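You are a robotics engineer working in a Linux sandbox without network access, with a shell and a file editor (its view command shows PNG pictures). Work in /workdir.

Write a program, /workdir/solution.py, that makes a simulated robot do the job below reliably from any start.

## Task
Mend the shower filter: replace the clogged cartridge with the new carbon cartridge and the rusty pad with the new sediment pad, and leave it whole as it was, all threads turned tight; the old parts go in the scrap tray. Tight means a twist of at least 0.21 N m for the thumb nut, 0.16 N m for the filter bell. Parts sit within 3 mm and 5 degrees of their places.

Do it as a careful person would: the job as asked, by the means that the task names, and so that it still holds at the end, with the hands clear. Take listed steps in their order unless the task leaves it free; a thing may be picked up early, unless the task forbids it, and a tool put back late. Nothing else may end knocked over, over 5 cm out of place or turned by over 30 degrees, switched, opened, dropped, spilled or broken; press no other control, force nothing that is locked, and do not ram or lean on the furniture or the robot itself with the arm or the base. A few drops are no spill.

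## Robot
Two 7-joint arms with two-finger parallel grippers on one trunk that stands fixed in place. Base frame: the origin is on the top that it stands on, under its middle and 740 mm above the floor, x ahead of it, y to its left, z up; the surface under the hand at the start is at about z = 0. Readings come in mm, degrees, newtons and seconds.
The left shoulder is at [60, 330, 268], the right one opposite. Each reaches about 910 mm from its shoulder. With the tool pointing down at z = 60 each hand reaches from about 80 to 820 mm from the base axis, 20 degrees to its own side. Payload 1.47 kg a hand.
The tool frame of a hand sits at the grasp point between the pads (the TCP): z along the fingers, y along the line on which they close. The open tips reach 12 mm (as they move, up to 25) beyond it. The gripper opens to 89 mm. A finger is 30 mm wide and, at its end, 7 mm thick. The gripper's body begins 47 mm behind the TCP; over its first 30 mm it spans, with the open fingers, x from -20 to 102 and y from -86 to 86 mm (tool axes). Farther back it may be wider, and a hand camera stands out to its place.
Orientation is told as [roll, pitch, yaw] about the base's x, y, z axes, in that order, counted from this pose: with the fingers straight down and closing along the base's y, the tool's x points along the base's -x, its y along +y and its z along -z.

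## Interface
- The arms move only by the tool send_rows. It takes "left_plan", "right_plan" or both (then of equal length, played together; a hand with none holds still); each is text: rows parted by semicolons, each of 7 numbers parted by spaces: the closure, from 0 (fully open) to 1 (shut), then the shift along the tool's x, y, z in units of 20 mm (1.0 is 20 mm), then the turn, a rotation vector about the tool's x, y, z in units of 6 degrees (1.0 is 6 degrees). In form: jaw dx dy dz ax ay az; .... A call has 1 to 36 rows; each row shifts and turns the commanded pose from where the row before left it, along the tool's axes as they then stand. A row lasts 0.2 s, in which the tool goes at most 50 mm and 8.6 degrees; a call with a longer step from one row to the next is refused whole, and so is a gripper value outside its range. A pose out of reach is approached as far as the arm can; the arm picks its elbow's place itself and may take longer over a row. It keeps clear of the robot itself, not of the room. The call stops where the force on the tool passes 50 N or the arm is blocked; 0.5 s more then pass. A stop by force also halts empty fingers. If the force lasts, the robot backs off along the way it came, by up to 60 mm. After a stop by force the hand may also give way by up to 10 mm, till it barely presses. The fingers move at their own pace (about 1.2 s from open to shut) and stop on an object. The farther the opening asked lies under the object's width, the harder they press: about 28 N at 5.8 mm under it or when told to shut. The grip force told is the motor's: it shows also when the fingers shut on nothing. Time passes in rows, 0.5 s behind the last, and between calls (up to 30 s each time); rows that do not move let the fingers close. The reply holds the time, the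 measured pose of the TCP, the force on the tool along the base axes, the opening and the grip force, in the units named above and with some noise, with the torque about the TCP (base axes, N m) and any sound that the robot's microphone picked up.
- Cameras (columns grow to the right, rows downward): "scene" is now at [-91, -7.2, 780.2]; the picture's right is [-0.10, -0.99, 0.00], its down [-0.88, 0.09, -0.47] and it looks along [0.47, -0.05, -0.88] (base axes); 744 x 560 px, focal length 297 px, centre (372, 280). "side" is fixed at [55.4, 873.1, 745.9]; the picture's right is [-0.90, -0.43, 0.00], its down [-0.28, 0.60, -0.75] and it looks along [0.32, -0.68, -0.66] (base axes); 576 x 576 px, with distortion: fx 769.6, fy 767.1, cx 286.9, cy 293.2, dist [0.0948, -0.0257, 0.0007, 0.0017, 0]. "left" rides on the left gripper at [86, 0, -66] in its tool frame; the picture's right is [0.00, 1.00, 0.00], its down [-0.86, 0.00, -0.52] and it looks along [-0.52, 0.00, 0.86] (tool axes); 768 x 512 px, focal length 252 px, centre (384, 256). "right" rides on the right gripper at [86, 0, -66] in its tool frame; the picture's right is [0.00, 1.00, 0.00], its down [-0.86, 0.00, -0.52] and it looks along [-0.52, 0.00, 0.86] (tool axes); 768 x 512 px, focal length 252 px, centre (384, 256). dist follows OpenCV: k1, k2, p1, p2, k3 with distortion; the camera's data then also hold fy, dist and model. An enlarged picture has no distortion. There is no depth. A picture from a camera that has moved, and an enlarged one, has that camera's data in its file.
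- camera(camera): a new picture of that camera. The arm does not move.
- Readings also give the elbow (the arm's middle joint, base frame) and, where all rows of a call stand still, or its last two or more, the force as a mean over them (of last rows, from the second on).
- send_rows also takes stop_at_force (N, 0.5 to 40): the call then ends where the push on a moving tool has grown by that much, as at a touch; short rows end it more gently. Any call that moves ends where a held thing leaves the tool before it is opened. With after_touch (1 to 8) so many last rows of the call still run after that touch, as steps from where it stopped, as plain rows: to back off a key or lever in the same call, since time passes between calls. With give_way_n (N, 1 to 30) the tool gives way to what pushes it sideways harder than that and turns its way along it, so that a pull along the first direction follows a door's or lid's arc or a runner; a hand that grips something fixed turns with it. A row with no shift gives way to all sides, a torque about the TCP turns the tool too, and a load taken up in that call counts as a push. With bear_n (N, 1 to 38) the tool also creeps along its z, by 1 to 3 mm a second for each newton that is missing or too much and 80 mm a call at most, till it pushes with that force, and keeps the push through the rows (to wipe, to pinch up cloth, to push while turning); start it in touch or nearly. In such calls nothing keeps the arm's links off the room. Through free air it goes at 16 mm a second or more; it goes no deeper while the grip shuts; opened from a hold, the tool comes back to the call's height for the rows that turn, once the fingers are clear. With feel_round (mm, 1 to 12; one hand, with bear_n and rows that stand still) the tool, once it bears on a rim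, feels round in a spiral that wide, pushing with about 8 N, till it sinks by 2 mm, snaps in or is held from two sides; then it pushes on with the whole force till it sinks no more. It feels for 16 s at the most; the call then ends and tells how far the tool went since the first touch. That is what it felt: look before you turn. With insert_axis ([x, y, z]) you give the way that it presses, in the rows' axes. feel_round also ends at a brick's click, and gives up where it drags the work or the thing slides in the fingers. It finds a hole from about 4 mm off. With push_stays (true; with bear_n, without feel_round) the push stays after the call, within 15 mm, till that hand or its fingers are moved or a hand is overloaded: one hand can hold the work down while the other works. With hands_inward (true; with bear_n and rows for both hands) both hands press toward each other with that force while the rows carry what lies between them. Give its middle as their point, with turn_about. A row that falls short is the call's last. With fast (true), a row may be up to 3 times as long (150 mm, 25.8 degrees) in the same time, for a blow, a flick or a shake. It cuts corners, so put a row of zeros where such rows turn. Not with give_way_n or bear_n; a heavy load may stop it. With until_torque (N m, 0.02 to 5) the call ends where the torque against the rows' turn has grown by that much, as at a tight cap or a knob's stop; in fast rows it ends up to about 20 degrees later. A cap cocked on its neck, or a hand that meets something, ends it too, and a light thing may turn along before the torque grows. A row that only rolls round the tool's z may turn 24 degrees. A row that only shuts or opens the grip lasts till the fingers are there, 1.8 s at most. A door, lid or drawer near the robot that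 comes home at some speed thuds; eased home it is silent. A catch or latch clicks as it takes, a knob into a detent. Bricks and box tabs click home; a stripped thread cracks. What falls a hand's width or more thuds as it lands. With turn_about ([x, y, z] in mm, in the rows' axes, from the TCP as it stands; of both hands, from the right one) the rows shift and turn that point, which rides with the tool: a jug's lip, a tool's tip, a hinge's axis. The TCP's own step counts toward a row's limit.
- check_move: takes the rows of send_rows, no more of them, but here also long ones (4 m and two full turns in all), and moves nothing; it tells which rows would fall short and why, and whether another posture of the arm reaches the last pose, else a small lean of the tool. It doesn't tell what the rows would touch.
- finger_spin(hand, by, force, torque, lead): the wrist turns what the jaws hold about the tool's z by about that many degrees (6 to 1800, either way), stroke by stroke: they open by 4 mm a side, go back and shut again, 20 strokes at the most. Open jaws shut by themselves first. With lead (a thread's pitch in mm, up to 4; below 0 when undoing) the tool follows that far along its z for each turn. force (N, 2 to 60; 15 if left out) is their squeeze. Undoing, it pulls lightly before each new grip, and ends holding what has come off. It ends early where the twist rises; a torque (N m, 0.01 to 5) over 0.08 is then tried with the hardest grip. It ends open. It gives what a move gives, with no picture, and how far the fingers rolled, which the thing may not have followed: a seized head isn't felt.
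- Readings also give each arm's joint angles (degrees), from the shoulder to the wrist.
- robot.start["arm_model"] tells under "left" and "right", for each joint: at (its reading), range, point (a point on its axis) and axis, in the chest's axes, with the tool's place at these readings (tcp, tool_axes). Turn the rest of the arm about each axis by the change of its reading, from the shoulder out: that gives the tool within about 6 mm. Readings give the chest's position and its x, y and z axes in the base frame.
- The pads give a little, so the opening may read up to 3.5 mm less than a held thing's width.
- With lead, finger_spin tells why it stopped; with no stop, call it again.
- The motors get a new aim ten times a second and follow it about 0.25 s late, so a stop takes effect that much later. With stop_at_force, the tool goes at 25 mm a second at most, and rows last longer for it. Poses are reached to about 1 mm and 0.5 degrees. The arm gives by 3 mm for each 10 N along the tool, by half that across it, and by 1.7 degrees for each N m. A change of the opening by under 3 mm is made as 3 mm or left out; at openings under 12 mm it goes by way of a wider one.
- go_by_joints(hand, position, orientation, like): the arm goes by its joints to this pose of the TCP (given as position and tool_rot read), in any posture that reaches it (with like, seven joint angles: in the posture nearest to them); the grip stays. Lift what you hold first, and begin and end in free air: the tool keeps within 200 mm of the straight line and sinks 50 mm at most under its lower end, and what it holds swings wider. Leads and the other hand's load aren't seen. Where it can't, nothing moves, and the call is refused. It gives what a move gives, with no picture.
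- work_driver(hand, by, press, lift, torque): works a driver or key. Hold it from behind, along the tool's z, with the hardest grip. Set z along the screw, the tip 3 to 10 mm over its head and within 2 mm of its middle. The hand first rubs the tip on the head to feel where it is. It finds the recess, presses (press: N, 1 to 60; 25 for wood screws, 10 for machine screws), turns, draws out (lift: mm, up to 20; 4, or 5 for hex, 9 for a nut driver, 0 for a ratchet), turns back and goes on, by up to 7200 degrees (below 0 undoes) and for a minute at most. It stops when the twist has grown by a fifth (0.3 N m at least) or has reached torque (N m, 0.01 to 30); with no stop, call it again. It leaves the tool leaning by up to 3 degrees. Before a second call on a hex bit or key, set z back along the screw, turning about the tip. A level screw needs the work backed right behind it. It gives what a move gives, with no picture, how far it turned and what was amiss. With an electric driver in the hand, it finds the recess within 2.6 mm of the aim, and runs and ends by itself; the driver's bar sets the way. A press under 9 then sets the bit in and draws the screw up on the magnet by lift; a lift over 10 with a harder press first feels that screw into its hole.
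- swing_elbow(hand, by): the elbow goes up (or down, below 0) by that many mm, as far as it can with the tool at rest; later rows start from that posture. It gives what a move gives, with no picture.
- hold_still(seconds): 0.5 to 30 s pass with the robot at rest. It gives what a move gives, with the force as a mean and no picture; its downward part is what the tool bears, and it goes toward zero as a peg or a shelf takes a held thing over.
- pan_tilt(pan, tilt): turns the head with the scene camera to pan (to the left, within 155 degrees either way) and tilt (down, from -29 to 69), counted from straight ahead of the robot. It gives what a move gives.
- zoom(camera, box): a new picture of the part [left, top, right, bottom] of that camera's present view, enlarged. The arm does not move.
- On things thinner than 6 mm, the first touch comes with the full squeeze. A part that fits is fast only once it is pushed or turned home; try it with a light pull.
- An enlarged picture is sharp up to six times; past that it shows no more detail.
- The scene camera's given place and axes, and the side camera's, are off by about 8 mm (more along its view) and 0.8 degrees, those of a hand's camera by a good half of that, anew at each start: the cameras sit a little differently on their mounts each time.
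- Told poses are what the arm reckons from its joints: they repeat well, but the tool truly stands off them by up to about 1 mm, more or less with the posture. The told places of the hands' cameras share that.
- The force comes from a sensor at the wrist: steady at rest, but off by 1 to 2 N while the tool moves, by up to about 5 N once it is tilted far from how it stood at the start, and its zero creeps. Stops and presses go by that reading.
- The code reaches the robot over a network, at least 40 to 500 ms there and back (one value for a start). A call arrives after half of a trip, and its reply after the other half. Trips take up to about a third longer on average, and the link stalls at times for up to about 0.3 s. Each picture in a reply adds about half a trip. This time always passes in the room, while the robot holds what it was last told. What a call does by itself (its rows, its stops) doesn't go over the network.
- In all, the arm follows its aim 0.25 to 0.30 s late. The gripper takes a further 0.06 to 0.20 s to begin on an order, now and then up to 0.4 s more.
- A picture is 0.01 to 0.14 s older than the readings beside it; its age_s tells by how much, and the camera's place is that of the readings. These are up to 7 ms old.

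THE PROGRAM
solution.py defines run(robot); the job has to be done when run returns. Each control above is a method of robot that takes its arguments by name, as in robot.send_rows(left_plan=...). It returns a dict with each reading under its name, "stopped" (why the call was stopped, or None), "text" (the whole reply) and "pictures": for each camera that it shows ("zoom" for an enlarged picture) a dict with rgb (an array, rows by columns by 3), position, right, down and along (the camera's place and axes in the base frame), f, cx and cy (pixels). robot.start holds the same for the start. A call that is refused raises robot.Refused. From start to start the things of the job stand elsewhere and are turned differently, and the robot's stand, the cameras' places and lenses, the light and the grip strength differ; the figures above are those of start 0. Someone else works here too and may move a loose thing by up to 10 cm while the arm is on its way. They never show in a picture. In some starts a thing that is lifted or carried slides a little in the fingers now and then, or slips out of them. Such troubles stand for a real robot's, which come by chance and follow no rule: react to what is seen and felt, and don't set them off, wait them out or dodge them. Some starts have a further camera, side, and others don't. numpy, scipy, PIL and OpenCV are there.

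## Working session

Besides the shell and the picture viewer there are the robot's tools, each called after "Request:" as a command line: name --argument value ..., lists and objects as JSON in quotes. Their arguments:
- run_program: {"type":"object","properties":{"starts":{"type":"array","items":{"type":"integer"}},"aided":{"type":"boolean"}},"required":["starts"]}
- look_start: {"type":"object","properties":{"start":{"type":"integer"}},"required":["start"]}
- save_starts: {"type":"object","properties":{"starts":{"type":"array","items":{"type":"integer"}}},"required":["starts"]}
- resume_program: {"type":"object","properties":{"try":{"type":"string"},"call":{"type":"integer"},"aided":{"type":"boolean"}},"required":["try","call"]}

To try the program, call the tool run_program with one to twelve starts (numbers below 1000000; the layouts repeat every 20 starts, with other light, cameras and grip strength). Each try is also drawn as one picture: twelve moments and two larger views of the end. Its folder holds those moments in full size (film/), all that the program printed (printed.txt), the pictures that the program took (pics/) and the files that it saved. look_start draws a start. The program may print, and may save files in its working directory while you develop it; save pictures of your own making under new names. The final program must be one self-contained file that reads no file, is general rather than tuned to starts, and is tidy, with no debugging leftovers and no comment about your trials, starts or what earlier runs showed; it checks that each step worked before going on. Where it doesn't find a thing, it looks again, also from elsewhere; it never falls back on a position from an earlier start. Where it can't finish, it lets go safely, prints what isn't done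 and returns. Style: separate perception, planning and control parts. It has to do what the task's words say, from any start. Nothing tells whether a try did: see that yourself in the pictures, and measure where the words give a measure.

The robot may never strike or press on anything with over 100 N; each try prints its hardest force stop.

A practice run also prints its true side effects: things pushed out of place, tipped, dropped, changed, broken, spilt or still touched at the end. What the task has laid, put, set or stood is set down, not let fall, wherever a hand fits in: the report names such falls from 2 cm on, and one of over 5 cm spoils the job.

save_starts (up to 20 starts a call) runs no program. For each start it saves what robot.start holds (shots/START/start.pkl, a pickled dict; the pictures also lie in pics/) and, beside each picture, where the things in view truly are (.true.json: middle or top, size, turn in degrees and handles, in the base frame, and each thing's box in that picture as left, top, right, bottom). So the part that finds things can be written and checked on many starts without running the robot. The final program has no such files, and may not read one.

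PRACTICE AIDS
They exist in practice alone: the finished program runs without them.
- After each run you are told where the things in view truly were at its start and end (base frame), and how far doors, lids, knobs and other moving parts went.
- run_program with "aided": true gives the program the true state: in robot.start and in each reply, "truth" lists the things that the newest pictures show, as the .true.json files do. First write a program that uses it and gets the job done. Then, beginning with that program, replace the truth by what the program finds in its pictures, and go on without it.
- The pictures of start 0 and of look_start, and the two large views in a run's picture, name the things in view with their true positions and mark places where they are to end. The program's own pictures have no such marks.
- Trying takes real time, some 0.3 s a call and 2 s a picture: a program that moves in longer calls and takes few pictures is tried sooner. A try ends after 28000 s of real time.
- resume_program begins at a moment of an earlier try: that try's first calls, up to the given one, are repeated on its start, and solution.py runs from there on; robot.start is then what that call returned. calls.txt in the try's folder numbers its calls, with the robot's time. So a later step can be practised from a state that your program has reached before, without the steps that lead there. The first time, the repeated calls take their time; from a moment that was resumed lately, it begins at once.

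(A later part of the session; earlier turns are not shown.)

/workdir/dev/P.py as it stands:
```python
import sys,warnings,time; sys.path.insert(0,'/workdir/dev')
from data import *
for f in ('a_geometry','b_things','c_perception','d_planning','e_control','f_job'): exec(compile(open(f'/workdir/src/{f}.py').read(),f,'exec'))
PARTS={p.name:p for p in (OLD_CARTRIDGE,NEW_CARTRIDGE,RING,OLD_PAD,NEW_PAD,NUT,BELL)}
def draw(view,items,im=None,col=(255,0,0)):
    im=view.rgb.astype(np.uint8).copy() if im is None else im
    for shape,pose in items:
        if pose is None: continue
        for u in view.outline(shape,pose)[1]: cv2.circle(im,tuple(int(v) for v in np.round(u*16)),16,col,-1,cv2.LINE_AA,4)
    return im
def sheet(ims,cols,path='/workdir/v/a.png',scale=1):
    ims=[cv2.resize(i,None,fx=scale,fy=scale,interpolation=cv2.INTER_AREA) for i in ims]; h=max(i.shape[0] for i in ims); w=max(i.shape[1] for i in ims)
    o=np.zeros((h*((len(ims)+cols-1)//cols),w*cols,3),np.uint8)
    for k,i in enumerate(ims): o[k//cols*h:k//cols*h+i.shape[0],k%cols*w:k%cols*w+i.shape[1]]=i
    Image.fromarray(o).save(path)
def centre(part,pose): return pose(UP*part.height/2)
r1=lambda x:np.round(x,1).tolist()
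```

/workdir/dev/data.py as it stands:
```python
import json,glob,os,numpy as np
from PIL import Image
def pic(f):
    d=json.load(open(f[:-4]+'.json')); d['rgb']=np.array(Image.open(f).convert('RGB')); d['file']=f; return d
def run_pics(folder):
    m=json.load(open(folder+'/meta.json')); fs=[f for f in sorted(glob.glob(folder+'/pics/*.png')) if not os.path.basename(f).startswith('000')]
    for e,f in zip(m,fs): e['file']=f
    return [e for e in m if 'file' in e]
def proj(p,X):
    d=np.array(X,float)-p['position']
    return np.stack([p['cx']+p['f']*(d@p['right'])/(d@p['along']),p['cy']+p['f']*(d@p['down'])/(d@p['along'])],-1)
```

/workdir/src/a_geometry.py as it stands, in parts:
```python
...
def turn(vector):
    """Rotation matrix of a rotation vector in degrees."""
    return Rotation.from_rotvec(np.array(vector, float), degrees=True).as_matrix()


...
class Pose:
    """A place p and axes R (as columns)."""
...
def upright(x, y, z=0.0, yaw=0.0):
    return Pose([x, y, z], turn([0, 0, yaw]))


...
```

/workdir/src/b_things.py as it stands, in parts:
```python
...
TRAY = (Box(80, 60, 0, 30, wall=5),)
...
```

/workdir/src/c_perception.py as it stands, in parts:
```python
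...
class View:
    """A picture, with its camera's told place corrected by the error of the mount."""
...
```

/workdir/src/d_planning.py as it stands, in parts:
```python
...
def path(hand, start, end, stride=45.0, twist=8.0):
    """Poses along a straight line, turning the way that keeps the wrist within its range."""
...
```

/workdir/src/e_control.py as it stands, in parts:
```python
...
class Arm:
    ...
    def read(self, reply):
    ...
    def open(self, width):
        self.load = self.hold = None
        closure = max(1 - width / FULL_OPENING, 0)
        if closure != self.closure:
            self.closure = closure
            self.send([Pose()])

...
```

```bash
cd /workdir; for s in 100 101 102 103 104 107; do echo "#### $s"; grep -E "^   |^====|PRINT|REFUSED|END" runs/013_start$s/log.txt | cut -c1-190 | head -75; done | head -160
```

```text
#### 100
   FINDHEAD ok sup 0.79 p [200.1,22.5,4.8] yaw 135.0 err [-4.9,-0.5,4.8] Ttilt 0 Tyaw -45.0 0.1s
   MOUNT 7 ('[-0.4,-1.2,5.5]', '[-0.23,0.44,-0.21]')
   FINDHEAD ok sup 0.80 p [203.9,24.8,-0.1] yaw 135.4 err [-1.1,1.8,-0.1] Ttilt 0 Tyaw -45.0 0.2s
   TRAY ok sup 1.00 p [281.1,-141.4,-0.0] yaw 90.2 err [-3.9,3.6,-0.0] Ttilt 0 Tyaw -90.0
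   PART new carbon cartridge ok sup 0.93 foot [234.7,247.5,7.5] freez 7.5 freetilt 16.1 tilt 16.1 col [-0.45,0.59,-0.42] err [-1.9,1.1,0.7] Ttilt 16 Tyaw -54.0 0.2s
   PART new sediment pad ok sup 0.99 foot [319.8,256.1,9.1] freez 8.3 freetilt 0.3 tilt 0.0 col [-0.09,0.16,0.32] err [-2.2,0.1,1.1] Ttilt 0 Tyaw 78.0 0.2s
   BOARD ok sup 0.83 p [293.0,211.8,-0.0] yaw 12.1 err [-1.0,0.8,-0.0] Ttilt 0 Tyaw -77.0 (old)
==== filter bell -> aside (call 51)
   PART filter bell ok sup 0.85 foot [204.2,24.1,36.0] freez 36.2 freetilt 0.5 tilt 0.0 col [-0.08,0.14,0.07] err [-0.8,1.1,-0.5] Ttilt 0 Tyaw -45.0 0.2s
   PART filter bell ok sup 0.85 foot [99.9,-109.3,151.9] freez 151.8 freetilt 1.1 tilt 0.0 col [-0.08,0.13,-0.3] err [-1.1,1.7,-0.6] Ttilt 1 Tyaw 93.0 0.1s
   PART filter bell ok sup 0.86 foot [101.3,-109.8,-0.0] freez -0.1 freetilt 0.5 tilt 0.0 col [-0.08,0.14,0.0] err [-0.7,1.2,-0.5] Ttilt 0 Tyaw 93.0 0.3s
==== thumb nut -> aside (call 118)
   PART thumb nut ok sup 1.00 foot [204.5,24.5,116.0] freez 116.3 freetilt 1.0 tilt 0.0 col [-0.08,0.16,-0.29] err [-0.5,0.5,0.0] Ttilt 0 Tyaw -44.0 0.2s
   PART thumb nut ok sup 0.89 foot [300.1,90.8,152.1] freez 151.5 freetilt 1.8 tilt 0.3 col [-0.07,0.13,-1.05] err [-0.9,0.8,-0.9] Ttilt 0 Tyaw 163.0 0.2s
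   PART thumb nut ok sup 1.00 foot [300.6,89.5,0.0] freez 0.0 freetilt 0.2 tilt 0.0 col [-0.08,0.15,-0.29] err [-0.4,0.5,0.0] Ttilt 0 Tyaw 163.0 0.2s
==== rusty pad -> in the scrap tray (call 203)
   PART rusty pad ok sup 0.94 foot [203.7,24.9,104.0] freez 103.0 freetilt 0.9 tilt 0.0 col [0.41,-0.44,-0.55] err [-0.3,-0.1,-0.0] Ttilt 0 Tyaw -41.0 0.2s
   PART rusty pad ok sup 0.91 foot [280.8,-175.5,153.9] freez 153.5 freetilt 0.9 tilt 0.1 col [0.51,-0.43,-1.0] err [-0.2,0.5,-0.1] Ttilt 0 Tyaw -63.0 0.1s
   TRAY ok sup 0.53 p [284.0,-147.1,-0.0] yaw 90.1 err [-1.0,-2.1,-0.0] Ttilt 0 Tyaw -90.0
PRINT Trouble: the tray is not where it was.
   FINDHEAD ok sup 0.74 p [203.0,26.4,-0.2] yaw 138.9 err [-1.0,1.4,-0.2] Ttilt 0 Tyaw -41.0 0.1s
   TRAY ok sup 0.92 p [280.6,-141.5,-0.0] yaw 90.3 err [-4.4,3.5,-0.0] Ttilt 0 Tyaw -90.0
   PART new carbon cartridge ok sup 0.92 foot [234.4,247.4,7.4] freez 7.4 freetilt 16.1 tilt 16.1 col [-0.42,0.56,-0.26] err [-2.3,1.1,0.6] Ttilt 16 Tyaw -54.0 0.2s
   PART new sediment pad ok sup 0.99 foot [319.4,255.9,9.2] freez 8.8 freetilt 0.2 tilt 0.0 col [-0.09,0.16,0.33] err [-2.6,-0.1,1.2] Ttilt 0 Tyaw 78.0 0.2s
   PART filter bell ok sup 0.83 foot [100.7,-109.7,0.1] freez 0.4 freetilt 0.3 tilt 0.0 col [-0.09,0.16,0.25] err [-1.3,1.3,-0.4] Ttilt 0 Tyaw 93.0 0.3s
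   PART thumb nut ok sup 0.94 foot [300.1,90.4,-3.1] freez -2.1 freetilt 2.6 tilt 0.0 col [-0.09,0.17,-0.07] err [-0.9,1.4,-3.1] Ttilt 0 Tyaw 163.0 0.2s
==== rusty pad -> in the scrap tray (call 238)
   PART rusty pad ok sup 0.87 foot [280.2,-106.4,153.9] freez 153.5 freetilt 0.8 tilt 0.4 col [0.51,-0.48,-1.11] err [-0.7,0.6,-0.1] Ttilt 0 Tyaw -83.0 0.1s
   TRAY ok sup 0.51 p [284.7,-144.0,-0.0] yaw 89.6 err [-0.3,1.0,-0.0] Ttilt 0 Tyaw -90.0
   PART rusty pad ok sup 0.99 foot [280.6,-107.0,3.9] freez 3.8 freetilt 0.3 tilt 0.0 col [0.4,-0.43,-0.52] err [-0.4,1.0,-0.1] Ttilt 0 Tyaw -83.0 0.2s
==== mineral ring -> aside (call 251)
   PART mineral ring ok sup 0.93 foot [204.5,25.5,88.0] freez 88.0 freetilt 0.6 tilt 0.0 col [-0.7,0.12,-0.19] err [-0.5,0.5,-0.0] Ttilt 0 Tyaw -43.0 0.2s
   PART mineral ring ok sup 0.92 foot [99.9,121.4,147.8] freez 147.7 freetilt 0.4 tilt 0.1 col [-0.63,0.09,-0.72] err [-1.1,0.4,-0.2] Ttilt 0 Tyaw -39.0 0.1s
   PART mineral ring ok sup 1.00 foot [100.5,119.7,0.2] freez 0.2 freetilt 0.1 tilt 0.0 col [-0.68,0.12,-0.25] err [-0.5,0.7,0.2] Ttilt 0 Tyaw -39.0 0.2s
==== clogged cartridge -> in the scrap tray (call 278)
   PART clogged cartridge ok sup 0.88 foot [204.0,25.3,46.0] freez 45.3 freetilt 0.1 tilt 0.0 col [0.08,-0.15,-0.62] err [0.0,0.3,-0.0] Ttilt 0 Tyaw -41.0 0.3s
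   PART clogged cartridge ok sup 0.88 foot [281.2,-175.7,154.1] freez 154.1 freetilt 0.1 tilt 0.2 col [0.1,-0.19,-1.09] err [-0.8,1.2,-0.9] Ttilt 0 Tyaw -67.0 0.2s
   TRAY ok sup 0.55 p [284.1,-147.6,-0.0] yaw 90.1 err [-0.9,-2.6,-0.0] Ttilt 0 Tyaw -90.0
PRINT Trouble: the tray is not where it was.
   FINDHEAD ok sup 0.72 p [203.1,26.1,0.2] yaw 138.9 err [-0.9,1.1,0.2] Ttilt 0 Tyaw -41.0 0.1s
   TRAY ok sup 1.00 p [280.7,-141.7,0.0] yaw 90.2 err [-4.3,3.3,0.0] Ttilt 0 Tyaw -90.0
   PART new carbon cartridge ok sup 0.92 foot [234.4,247.2,7.7] freez 7.7 freetilt 16.1 tilt 16.1 col [-0.42,0.56,-0.31] err [-2.3,0.8,0.8] Ttilt 16 Tyaw -54.0 0.2s
   PART new sediment pad ok sup 0.98 foot [319.3,255.6,9.7] freez 9.1 freetilt 0.4 tilt 0.0 col [-0.09,0.16,0.4] err [-2.7,-0.4,1.7] Ttilt 0 Tyaw 78.0 0.2s
   PART filter bell ok sup 0.82 foot [100.8,-109.9,0.3] freez 0.3 freetilt 0.2 tilt 0.0 col [-0.09,0.16,0.31] err [-1.2,1.1,-0.2] Ttilt 0 Tyaw 93.0 0.2s
   PART thumb nut ok sup 0.93 foot [300.4,90.4,-3.9] freez -3.6 freetilt 0.4 tilt 0.0 col [-0.09,0.17,-0.09] err [-0.6,1.4,-3.9] Ttilt 0 Tyaw 163.0 0.2s
   PART rusty pad ok sup 0.97 foot [279.5,-106.8,2.8] freez 2.8 freetilt 1.4 tilt 0.0 col [0.33,-0.36,-0.25] err [-1.5,1.2,-1.2] Ttilt 0 Tyaw -83.0 0.2s
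   PART mineral ring ok sup 0.99 foot [99.3,119.4,1.7] freez 1.6 freetilt 0.7 tilt 0.0 col [-0.37,0.16,0.22] err [-1.7,0.4,1.7] Ttilt 0 Tyaw -39.0 0.2s
==== clogged cartridge -> in the scrap tray (call 316)
   PART clogged cartridge ok sup 0.89 foot [280.9,-177.1,153.7] freez 153.8 freetilt 0.4 tilt 0.3 col [0.1,-0.18,-1.1] err [-0.2,1.0,-0.3] Ttilt 0 Tyaw -70.0 0.2s
   TRAY ok sup 0.54 p [284.1,-147.6,-0.0] yaw 90.2 err [-0.9,-2.6,-0.0] Ttilt 0 Tyaw -90.0
PRINT Trouble: the tray is not where it was.
   FINDHEAD ok sup 0.73 p [203.2,26.4,0.2] yaw 138.9 err [-0.8,1.4,0.2] Ttilt 0 Tyaw -41.0 0.1s
   TRAY ok sup 1.00 p [280.5,-141.5,0.0] yaw 90.2 err [-4.5,3.5,0.0] Ttilt 0 Tyaw -90.0
   PART new carbon cartridge ok sup 0.91 foot [234.5,247.5,7.6] freez 7.6 freetilt 16.1 tilt 16.1 col [-0.42,0.56,-0.28] err [-2.2,1.1,0.7] Ttilt 16 Tyaw -54.0 0.2s
   PART new sediment pad ok sup 0.97 foot [319.4,255.8,9.5] freez 9.3 freetilt 0.1 tilt 0.0 col [-0.09,0.16,0.29] err [-2.6,-0.2,1.5] Ttilt 0 Tyaw 78.0 0.2s
   PART filter bell ok sup 0.82 foot [100.9,-109.7,0.3] freez 0.5 freetilt 0.3 tilt 0.0 col [-0.09,0.16,0.18] err [-1.1,1.3,-0.2] Ttilt 0 Tyaw 93.0 0.3s
   PART thumb nut ok sup 0.92 foot [300.4,90.5,-3.4] freez -3.1 freetilt 0.6 tilt 0.0 col [-0.09,0.16,-0.07] err [-0.6,1.5,-3.4] Ttilt 0 Tyaw 163.0 0.2s
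   PART rusty pad ok sup 0.98 foot [279.5,-106.5,3.0] freez 2.6 freetilt 1.3 tilt 0.0 col [0.34,-0.36,-0.28] err [-1.5,1.5,-1.0] Ttilt 0 Tyaw -83.0 0.2s
   PART mineral ring ok sup 0.98 foot [99.4,119.6,1.7] freez 1.6 freetilt 0.7 tilt 0.0 col [-0.37,0.16,0.17] err [-1.6,0.6,1.7] Ttilt 0 Tyaw -39.0 0.2s
==== clogged cartridge -> in the scrap tray (call 336)
   PART clogged cartridge ok sup 0.86 foot [281.3,-176.7,154.0] freez 154.0 freetilt 0.4 tilt 0.3 col [0.1,-0.18,-1.08] err [-0.8,0.3,-0.0] Ttilt 0 Tyaw -91.0 0.2s
   TRAY ok sup 0.55 p [284.7,-147.8,-0.0] yaw 90.0 err [-0.3,-2.8,-0.0] Ttilt 0 Tyaw -90.0
PRINT Trouble: the tray is not where it was.
   FINDHEAD ok sup 0.75 p [203.0,26.4,0.3] yaw 138.9 err [-1.0,1.4,0.3] Ttilt 0 Tyaw -41.0 0.1s
   TRAY ok sup 1.00 p [280.4,-141.6,-0.0] yaw 90.0 err [-4.6,3.4,-0.0] Ttilt 0 Tyaw -90.0
   PART new carbon cartridge ok sup 0.90 foot [234.2,247.4,7.7] freez 7.7 freetilt 16.2 tilt 16.2 col [-0.42,0.56,-0.26] err [-2.5,1.1,0.9] Ttilt 16 Tyaw -54.0 0.2s
   PART new sediment pad ok sup 0.98 foot [319.1,255.9,9.5] freez 9.6 freetilt 0.3 tilt 0.0 col [-0.09,0.16,0.29] err [-2.9,-0.1,1.5] Ttilt 0 Tyaw 78.0 0.2s
   PART filter bell ok sup 0.82 foot [100.7,-109.8,0.3] freez 0.3 freetilt 0.2 tilt 0.0 col [-0.09,0.16,0.3] err [-1.3,1.2,-0.2] Ttilt 0 Tyaw 93.0 0.3s
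   PART thumb nut ok sup 0.96 foot [299.1,90.6,-1.8] freez -1.8 freetilt 3.0 tilt 3.0 col [-0.09,0.16,0.03] err [-1.6,1.4,-1.8] Ttilt 0 Tyaw 163.0 0.2s
   PART rusty pad ok sup 0.96 foot [279.4,-106.5,2.8] freez 2.7 freetilt 0.4 tilt 0.0 col [0.34,-0.36,-0.33] err [-1.6,1.5,-1.2] Ttilt 0 Tyaw -83.0 0.2s
   PART mineral ring ok sup 0.98 foot [99.2,119.6,1.8] freez 1.6 freetilt 0.6 tilt 0.0 col [-0.37,0.16,0.19] err [-1.8,0.6,1.8] Ttilt 0 Tyaw -39.0 0.2s
==== clogged cartridge -> in the scrap tray (call 354)
   PART clogged cartridge ok sup 0.87 foot [280.5,-176.7,153.6] freez 153.7 freetilt 0.5 tilt 0.3 col [0.1,-0.18,-1.06] err [-0.6,0.3,-0.4] Ttilt 0 Tyaw -91.0 0.2s
   TRAY ok sup 0.59 p [284.5,-147.6,-0.0] yaw 90.0 err [-0.5,-2.6,-0.0] Ttilt 0 Tyaw -90.0
PRINT Trouble: the tray is not where it was.
#### 101
   FINDHEAD ok sup 0.96 p [193.6,174.4,13.5] yaw 69.8 err [2.6,0.4,13.5] Ttilt 0 Tyaw -110.0 0.2s
   MOUNT 7 ('[-1.4,-6.4,3.2]', '[0.06,0.0,-0.06]')
   FINDHEAD ok sup 0.99 p [189.0,172.6,7.2] yaw 69.9 err [-2.0,-1.4,7.2] Ttilt 0 Tyaw -110.0 0.1s
   TRAY ok sup 0.92 p [273.6,1.0,-0.0] yaw 87.6 err [-2.4,-0.0,-0.0] Ttilt 0 Tyaw -92.0
   PART new carbon cartridge ok sup 0.96 foot [235.4,472.0,9.4] freez 9.3 freetilt 0.3 tilt 0.0 col [-0.49,0.55,-0.23] err [-2.6,-0.0,1.4] Ttilt 0 Tyaw 54.0 0.2s
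   PART new sediment pad ok sup 0.99 foot [256.4,380.8,10.0] freez 9.2 freetilt 0.4 tilt 0.0 col [-0.09,0.15,0.37] err [-2.6,-0.2,2.0] Ttilt 0 Tyaw 51.0 0.2s
   BOARD ok sup 0.90 p [267.3,406.9,-0.0] yaw 4.0 err [-1.7,0.9,-0.0] Ttilt 0 Tyaw -86.0 (old)
==== filter bell -> aside (call 51)
   PART filter bell ok sup 0.88 foot [191.4,174.6,36.0] freez 36.4 freetilt 0.5 tilt 0.0 col [-0.09,0.14,0.08] err [0.4,0.6,-0.5] Ttilt 0 Tyaw -110.0 0.4s
   PART filter bell ok sup 0.91 foot [80.2,-108.6,152.1] freez 151.9 freetilt 0.7 tilt 0.1 col [-0.09,0.13,-0.26] err [0.1,0.5,0.6] Ttilt 1 Tyaw 14.0 0.1s
   PART filter bell ok sup 0.90 foot [79.9,-110.7,0.4] freez 0.4 freetilt 0.3 tilt 0.0 col [-0.08,0.14,0.18] err [-0.1,0.3,-0.1] Ttilt 0 Tyaw 13.0 0.2s
==== thumb nut -> aside (call 114)
   PART thumb nut ok sup 1.00 foot [193.2,173.9,116.0] freez 116.5 freetilt 1.3 tilt 0.0 col [-0.1,0.17,-0.24] err [0.2,-0.1,0.0] Ttilt 0 Tyaw -108.0 0.3s
   PART thumb nut ok sup 0.94 foot [301.3,150.0,152.0] freez 151.9 freetilt 0.6 tilt 0.1 col [-0.1,0.13,-1.03] err [0.3,-0.0,-0.0] Ttilt 0 Tyaw 8.0 0.1s
   PART thumb nut ok sup 1.00 foot [300.3,150.9,0.2] freez 0.1 freetilt 0.0 tilt 0.0 col [-0.1,0.17,-0.27] err [0.3,-0.1,0.2] Ttilt 0 Tyaw 8.0 0.2s
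==== rusty pad -> in the scrap tray (call 207)
   PART rusty pad ok sup 0.95 foot [193.7,172.6,104.0] freez 103.4 freetilt 0.4 tilt 0.0 col [0.38,-0.44,-0.53] err [0.7,-0.4,-0.0] Ttilt 0 Tyaw -102.0 0.2s
   PART rusty pad ok sup 0.91 foot [271.8,-33.9,155.1] freez 154.7 freetilt 0.8 tilt 0.1 col [0.48,-0.45,-0.93] err [-0.2,0.1,0.1] Ttilt 0 Tyaw -124.0 0.1s
   TRAY ok sup 0.52 p [276.4,3.5,-0.0] yaw 87.9 err [0.4,2.5,-0.0] Ttilt 0 Tyaw -92.0
   PART rusty pad ok sup 0.98 foot [271.9,-34.5,3.6] freez 3.6 freetilt 0.1 tilt 0.0 col [0.36,-0.39,-0.4] err [0.9,-0.5,-0.4] Ttilt 0 Tyaw -124.0 0.2s
==== mineral ring -> aside (call 240)
   PART mineral ring ok sup 0.92 foot [193.6,173.2,88.0] freez 87.9 freetilt 0.2 tilt 0.0 col [-0.71,0.13,-0.14] err [-0.4,0.2,-0.0] Ttilt 0 Tyaw -102.0 0.2s
   PART mineral ring ok sup 0.89 foot [140.5,41.8,152.7] freez 152.5 freetilt 0.5 tilt 0.3 col [-0.7,0.12,-0.6] err [0.5,0.8,-0.3] Ttilt 0 Tyaw -137.0 0.1s
   PART mineral ring ok sup 1.00 foot [140.0,40.0,-0.1] freez -0.2 freetilt 0.1 tilt 0.0 col [-0.69,0.14,-0.06] err [-0.0,0.0,-0.1] Ttilt 0 Tyaw -137.0 0.2s
==== clogged cartridge -> in the scrap tray (call 271)
   PART clogged cartridge ok sup 0.87 foot [193.7,174.0,46.0] freez 45.9 freetilt 0.1 tilt 0.0 col [0.06,-0.14,-0.56] err [-0.3,-0.0,-0.0] Ttilt 0 Tyaw -102.0 0.3s
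   PART clogged cartridge ok sup 0.91 foot [274.4,35.7,154.4] freez 154.4 freetilt 0.2 tilt 0.3 col [0.08,-0.16,-1.24] err [0.5,-0.2,-0.6] Ttilt 0 Tyaw -123.0 0.1s
   TRAY ok sup 0.63 p [276.4,0.8,-0.0] yaw 88.2 err [0.4,-0.2,-0.0] Ttilt 0 Tyaw -92.0
   PART clogged cartridge ok sup 0.95 foot [275.2,36.5,3.9] freez 3.9 freetilt 0.2 tilt 0.0 col [0.06,-0.14,-0.57] err [0.2,0.5,-0.1] Ttilt 0 Tyaw -123.0 0.3s
==== new carbon cartridge -> on the filter (call 301)
   PART new carbon cartridge ok sup 0.96 foot [238.1,472.0,7.5] freez 7.5 freetilt 0.1 tilt 0.0 col [-0.52,0.66,-0.47] err [0.1,0.0,-0.5] Ttilt 0 Tyaw 54.0 0.2s
   PART new carbon cartridge ok sup 0.92 foot [172.0,209.5,154.6] freez 154.6 freetilt 0.2 tilt 0.1 col [-0.41,0.65,-0.95] err [-0.0,0.5,-0.4] Ttilt 0 Tyaw -27.0 0.1s
   HEAD ok sup 0.63 p [193.1,173.5,0.1] top [193.1,173.5,128.1] yaw 73.6 tilt 0.03 err [0.1,-0.5,0.1] Ttilt 0 Tyaw -101.0
   PART new carbon cartridge ok sup 0.90 foot [193.3,172.6,46.0] freez 45.3 freetilt 0.1 tilt 0.0 col [-0.49,0.66,-0.6] err [0.3,-0.4,-0.0] Ttilt 0 Tyaw -27.0 0.3s
==== mineral ring -> on the filter (call 333)
   PART mineral ring ok sup 1.00 foot [140.1,39.9,0.0] freez 0.0 freetilt 0.1 tilt 0.0 col [-0.72,0.13,-0.07] err [0.1,-0.1,0.0] Ttilt 0 Tyaw -137.0 0.2s
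   PART mineral ring ok sup 0.98 foot [183.4,212.2,154.9] freez 154.7 freetilt 0.6 tilt 0.3 col [-0.67,0.12,-0.47] err [0.4,0.2,-0.1] Ttilt 0 Tyaw -100.0 0.1s
   HEAD ok sup 0.93 p [193.5,173.8,0.0] top [193.2,173.8,128.0] yaw 78.7 tilt 0.12 err [0.4,-0.2,0.0] Ttilt 0 Tyaw -101.0
   PART mineral ring ok sup 0.90 foot [193.1,172.8,88.0] freez 87.9 freetilt 0.4 tilt 0.0 col [-0.7,0.13,-0.18] err [0.1,-0.2,-0.0] Ttilt 0 Tyaw -100.0 0.2s
==== new sediment pad -> on the filter (call 358)
   PART new sediment pad ok sup 1.00 foot [259.4,381.0,7.8] freez 7.7 freetilt 0.5 tilt 0.0 col [-0.09,0.14,0.21] err [0.4,-0.0,-0.2] Ttilt 0 Tyaw 51.0 0.2s
   PART new sediment pad ok sup 0.94 foot [173.5,208.3,154.8] freez 154.3 freetilt 1.0 tilt 0.3 col [-0.09,0.14,-0.24] err [0.5,-0.7,-0.2] Ttilt 0 Tyaw -9.0 0.1s
   HEAD ok sup 0.91 p [193.7,173.5,0.0] top [193.5,173.6,128.0] yaw 78.6 tilt 0.09 err [0.6,-0.4,0.0] Ttilt 0 Tyaw -101.0
   PART new sediment pad ok sup 0.98 foot [193.7,173.2,104.0] freez 104.0 freetilt 0.5 tilt 0.0 col [-0.09,0.14,0.29] err [-0.3,0.2,0.0] Ttilt 0 Tyaw -9.0 0.2s
==== thumb nut -> on the filter (call 389)
   PART thumb nut ok sup 1.00 foot [300.3,150.6,0.3] freez 0.3 freetilt 0.1 tilt 0.0 col [-0.1,0.16,-0.2] err [0.3,-0.4,0.3] Ttilt 0 Tyaw 8.0 0.2s
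   PART thumb nut ok sup 0.95 foot [179.5,200.2,152.5] freez 152.0 freetilt 1.3 tilt 0.3 col [-0.1,0.16,-0.91] err [0.5,0.1,-0.5] Ttilt 0 Tyaw 8.0 0.2s
   HEAD ok sup 0.90 p [193.5,173.4,0.1] top [193.4,173.5,128.1] yaw 78.6 tilt 0.06 err [0.5,-0.6,0.1] Ttilt 0 Tyaw -101.0
   PART thumb nut ok sup 0.98 foot [191.4,175.7,116.0] freez 116.3 freetilt 0.9 tilt 0.0 col [-0.11,0.17,-0.2] err [-0.6,-0.3,0.0] Ttilt 0 Tyaw 46.0 0.3s
==== filter bell -> on the filter (call 494)
   PART filter bell ok sup 0.92 foot [79.5,-110.6,-0.0] freez -0.0 freetilt 0.1 tilt 0.0 col [-0.09,0.13,0.02] err [-0.5,0.4,-0.5] Ttilt 0 Tyaw 13.0 0.3s
   PART filter bell ok sup 0.91 foot [185.5,221.1,152.0] freez 152.0 freetilt 0.8 tilt 0.3 col [-0.09,0.13,-0.18] err [0.5,0.5,-0.5] Ttilt 0 Tyaw 49.0 0.2s
   HEAD ok sup 0.67 p [191.9,175.8,-0.0] top [191.9,175.8,128.0] yaw 73.8 tilt 0.02 err [-0.1,-0.2,-0.0] Ttilt 0 Tyaw -113.0
   PART filter bell ok sup 0.88 foot [192.9,175.5,36.0] freez 36.3 freetilt 0.2 tilt 0.0 col [-0.09,0.14,0.13] err [-0.1,0.5,-0.5] Ttilt 0 Tyaw -137.0 0.3s
   FINDHEAD ok sup 0.87 p [192.3,176.1,-0.2] yaw 65.9 err [-0.7,1.1,-0.2] Ttilt 0 Tyaw -114.0 0.1s
   TRAY ok sup 0.81 p [273.3,0.4,-0.0] yaw 87.4 err [-2.7,-0.6,-0.0] Ttilt 0 Tyaw -92.0
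   PART rusty pad ok sup 0.96 foot [270.7,-33.3,3.6] freez 3.7 freetilt 1.4 tilt 0.0 col [0.3,-0.35,-0.12] err [-0.3,0.7,-0.4] Ttilt 0 Tyaw -124.0 0.2s
   PART clogged cartridge ok sup 0.82 foot [274.0,37.3,4.5] freez 4.9 freetilt 0.2 tilt 0.0 col [0.02,-0.07,-0.13] err [-1.0,1.3,0.5] Ttilt 0 Tyaw -123.0 0.3s
   BOARD ok sup 1.00 p [267.5,406.7,-0.0] yaw 3.9 err [-1.5,0.7,-0.0] Ttilt 0 Tyaw -86.0 (old)
PRINT The filter is mended and the old parts are in the scrap tray.
END t 893.1 calls 562
#### 102
   FINDHEAD ok sup 0.84 p [170.2,-8.3,2.0] yaw 95.9 err [-0.8,-1.3,2.0] Ttilt 0 Tyaw -84.0 0.1s
   MOUNT 7 ('[2.8,1.3,4.5]', '[0.26,0.02,-0.39]')
   FINDHEAD ok sup 0.85 p [171.5,-6.9,-1.2] yaw 96.3 err [0.5,0.1,-1.2] Ttilt 0 Tyaw -84.0 0.1s
   TRAY ok sup 0.85 p [231.2,-166.6,0.0] yaw 90.0 err [-0.8,1.4,0.0] Ttilt 0 Tyaw -90.0
   PART new carbon cartridge ok sup 0.96 foot [192.6,242.1,6.1] freez 6.1 freetilt 13.3 tilt 13.3 col [-0.47,0.58,-0.38] err [-0.2,-0.5,0.6] Ttilt 13 Tyaw -21.0 0.2s
   PART new sediment pad ok sup 0.99 foot [282.7,196.5,8.9] freez 8.3 freetilt 0.6 tilt 0.0 col [-0.1,0.15,0.3] err [-0.3,-0.5,0.9] Ttilt 0 Tyaw 128.0 0.5s
   BOARD ok sup 0.88 p [246.0,209.2,-0.0] yaw -3.8 err [1.0,0.2,-0.0] Ttilt 0 Tyaw -94.0
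==== filter bell -> aside (call 53)
   PART filter bell ok sup 0.92 foot [170.7,-6.6,36.0] freez 36.0 freetilt 0.2 tilt 0.0 col [-0.09,0.13,0.07] err [-0.3,0.4,-0.5] Ttilt 0 Tyaw -84.0 0.4s
   PART filter bell ok sup 0.90 foot [69.1,169.8,151.7] freez 151.6 freetilt 0.8 tilt 0.2 col [-0.09,0.13,-0.15] err [-0.7,-0.1,-0.8] Ttilt 0 Tyaw 56.0 0.2s
   PART filter bell ok sup 0.93 foot [71.9,170.2,-0.1] freez -0.1 freetilt 0.3 tilt 0.0 col [-0.09,0.13,0.17] err [-0.1,0.2,-0.6] Ttilt 0 Tyaw 56.0 0.3s
==== thumb nut -> aside (call 118)
   PART thumb nut ok sup 1.00 foot [170.9,-6.9,116.0] freez 116.2 freetilt 0.2 tilt 0.0 col [-0.1,0.15,-0.31] err [-0.1,0.1,0.0] Ttilt 0 Tyaw -84.0 0.2s
   PART thumb nut ok sup 0.96 foot [280.8,29.5,152.0] freez 151.8 freetilt 0.9 tilt 0.4 col [-0.1,0.14,-0.79] err [-0.2,0.5,-0.0] Ttilt 0 Tyaw 139.0 0.1s
   PART thumb nut ok sup 1.00 foot [280.9,29.4,-0.1] freez -0.1 freetilt 0.2 tilt 0.0 col [-0.1,0.15,-0.32] err [0.9,0.4,-0.1] Ttilt 0 Tyaw 139.0 0.3s
==== rusty pad -> in the scrap tray (call 202)
   PART rusty pad ok sup 0.99 foot [171.6,-6.2,104.0] freez 103.6 freetilt 0.5 tilt 0.0 col [0.37,-0.43,-0.46] err [-0.4,-0.2,-0.0] Ttilt 0 Tyaw -83.0 0.2s
   PART rusty pad ok sup 0.87 foot [230.5,-200.7,154.0] freez 153.7 freetilt 0.6 tilt 0.5 col [0.46,-0.44,-0.82] err [0.5,0.2,0.0] Ttilt 1 Tyaw -125.0 0.1s
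   TRAY ok sup 0.70 p [232.2,-171.4,-0.0] yaw 90.0 err [0.2,-3.4,-0.0] Ttilt 0 Tyaw -90.0
   PART rusty pad ok sup 0.96 foot [231.4,-202.2,3.7] freez 3.6 freetilt 0.2 tilt 0.0 col [0.38,-0.43,-0.51] err [0.4,-0.2,-0.3] Ttilt 0 Tyaw -124.0 0.2s
==== mineral ring -> aside (call 230)
```

View /workdir/runs/013_start103/film.png

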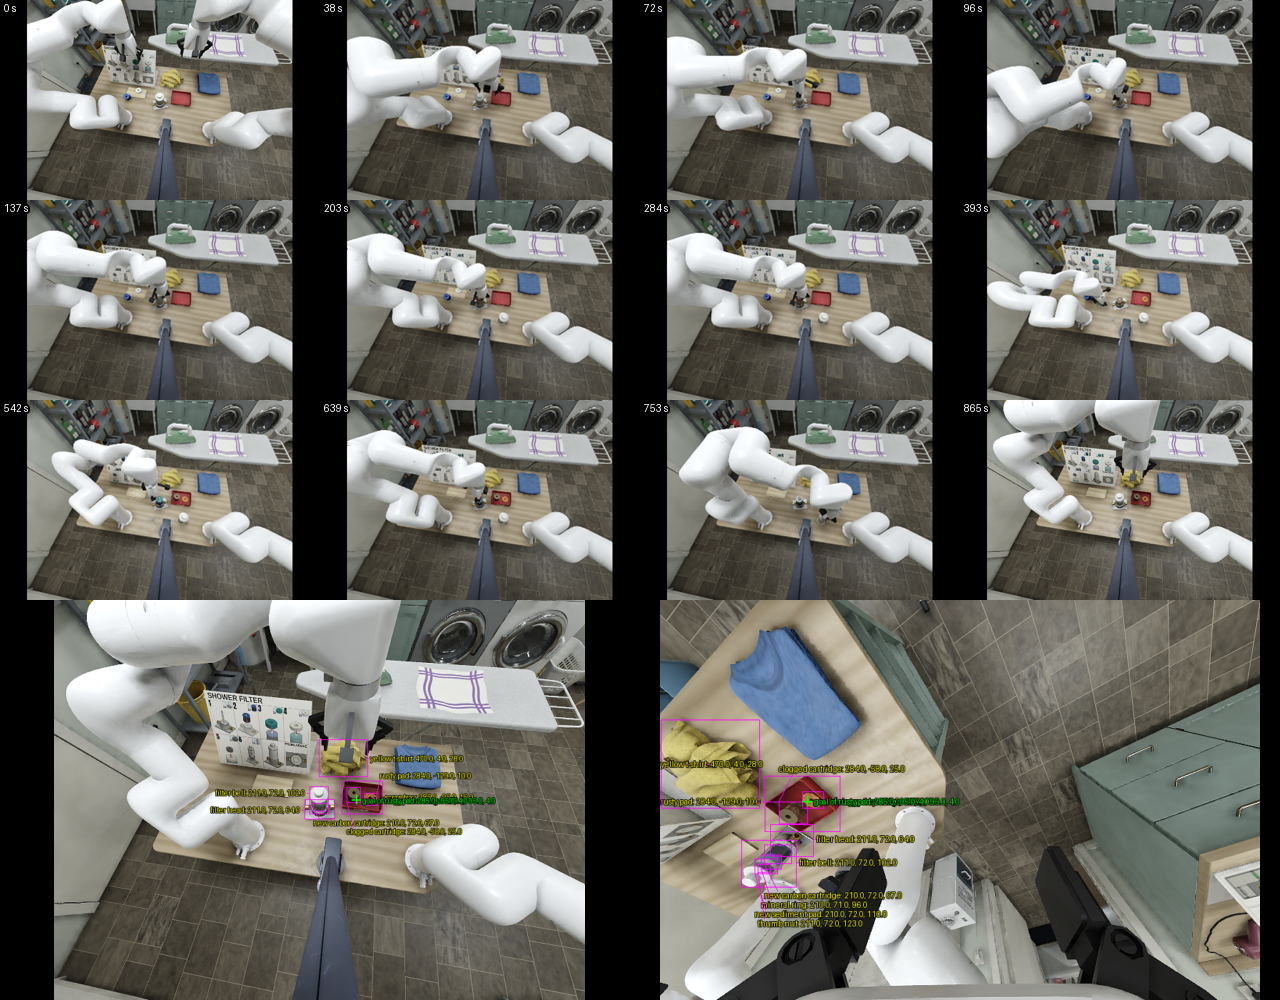

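```bash
cd /workdir; cat >> dev/P.py <<'E'
def PL(v): return None if v is None else Pose(v[:3],turn(v[3:]))
def V(e): return View(pic(e['file']),PL(e['mount']),None if e['wood'] is None else np.array(e['wood']))
def calls(pattern,fn):
    for d in sorted(glob.glob(pattern)):
        if not os.path.exists(d+'/meta.json'): continue
        for e in run_pics(d):
            for c in e.get('calls',[]):
                if c['fn']==fn: yield d,e,c
E
cat > dev/t_tray.py <<'E'
exec(open('/workdir/dev/P.py').read())
ims=[]
L=list(calls('runs/013_start10[027]','tray'))
for d,e,c in [L[i] for i in (0,1,3,5)]+L[-2:]:
    v=V(e); T=e['truth']['scrap tray']; ims.append(draw(v,[(TRAY,upright(*T['centre'][:2],0,T['yaw']))],col=(0,255,0)))
ims[0]=cv2.resize(ims[0][40:240,100:400],(768,512))
sheet(ims,2)
E
python dev/t_tray.py
```

```text
Traceback (most recent call last):
  File "/workdir/dev/t_tray.py", line 5, in <module>
    v=V(e); T=e['truth']['scrap tray']; ims.append(draw(v,[(TRAY,upright(*T['centre'][:2],0,T['yaw']))],col=(0,255,0)))
              ~~~~~~~~~~^^^^^^^^^^^^^^
KeyError: 'scrap tray'
```

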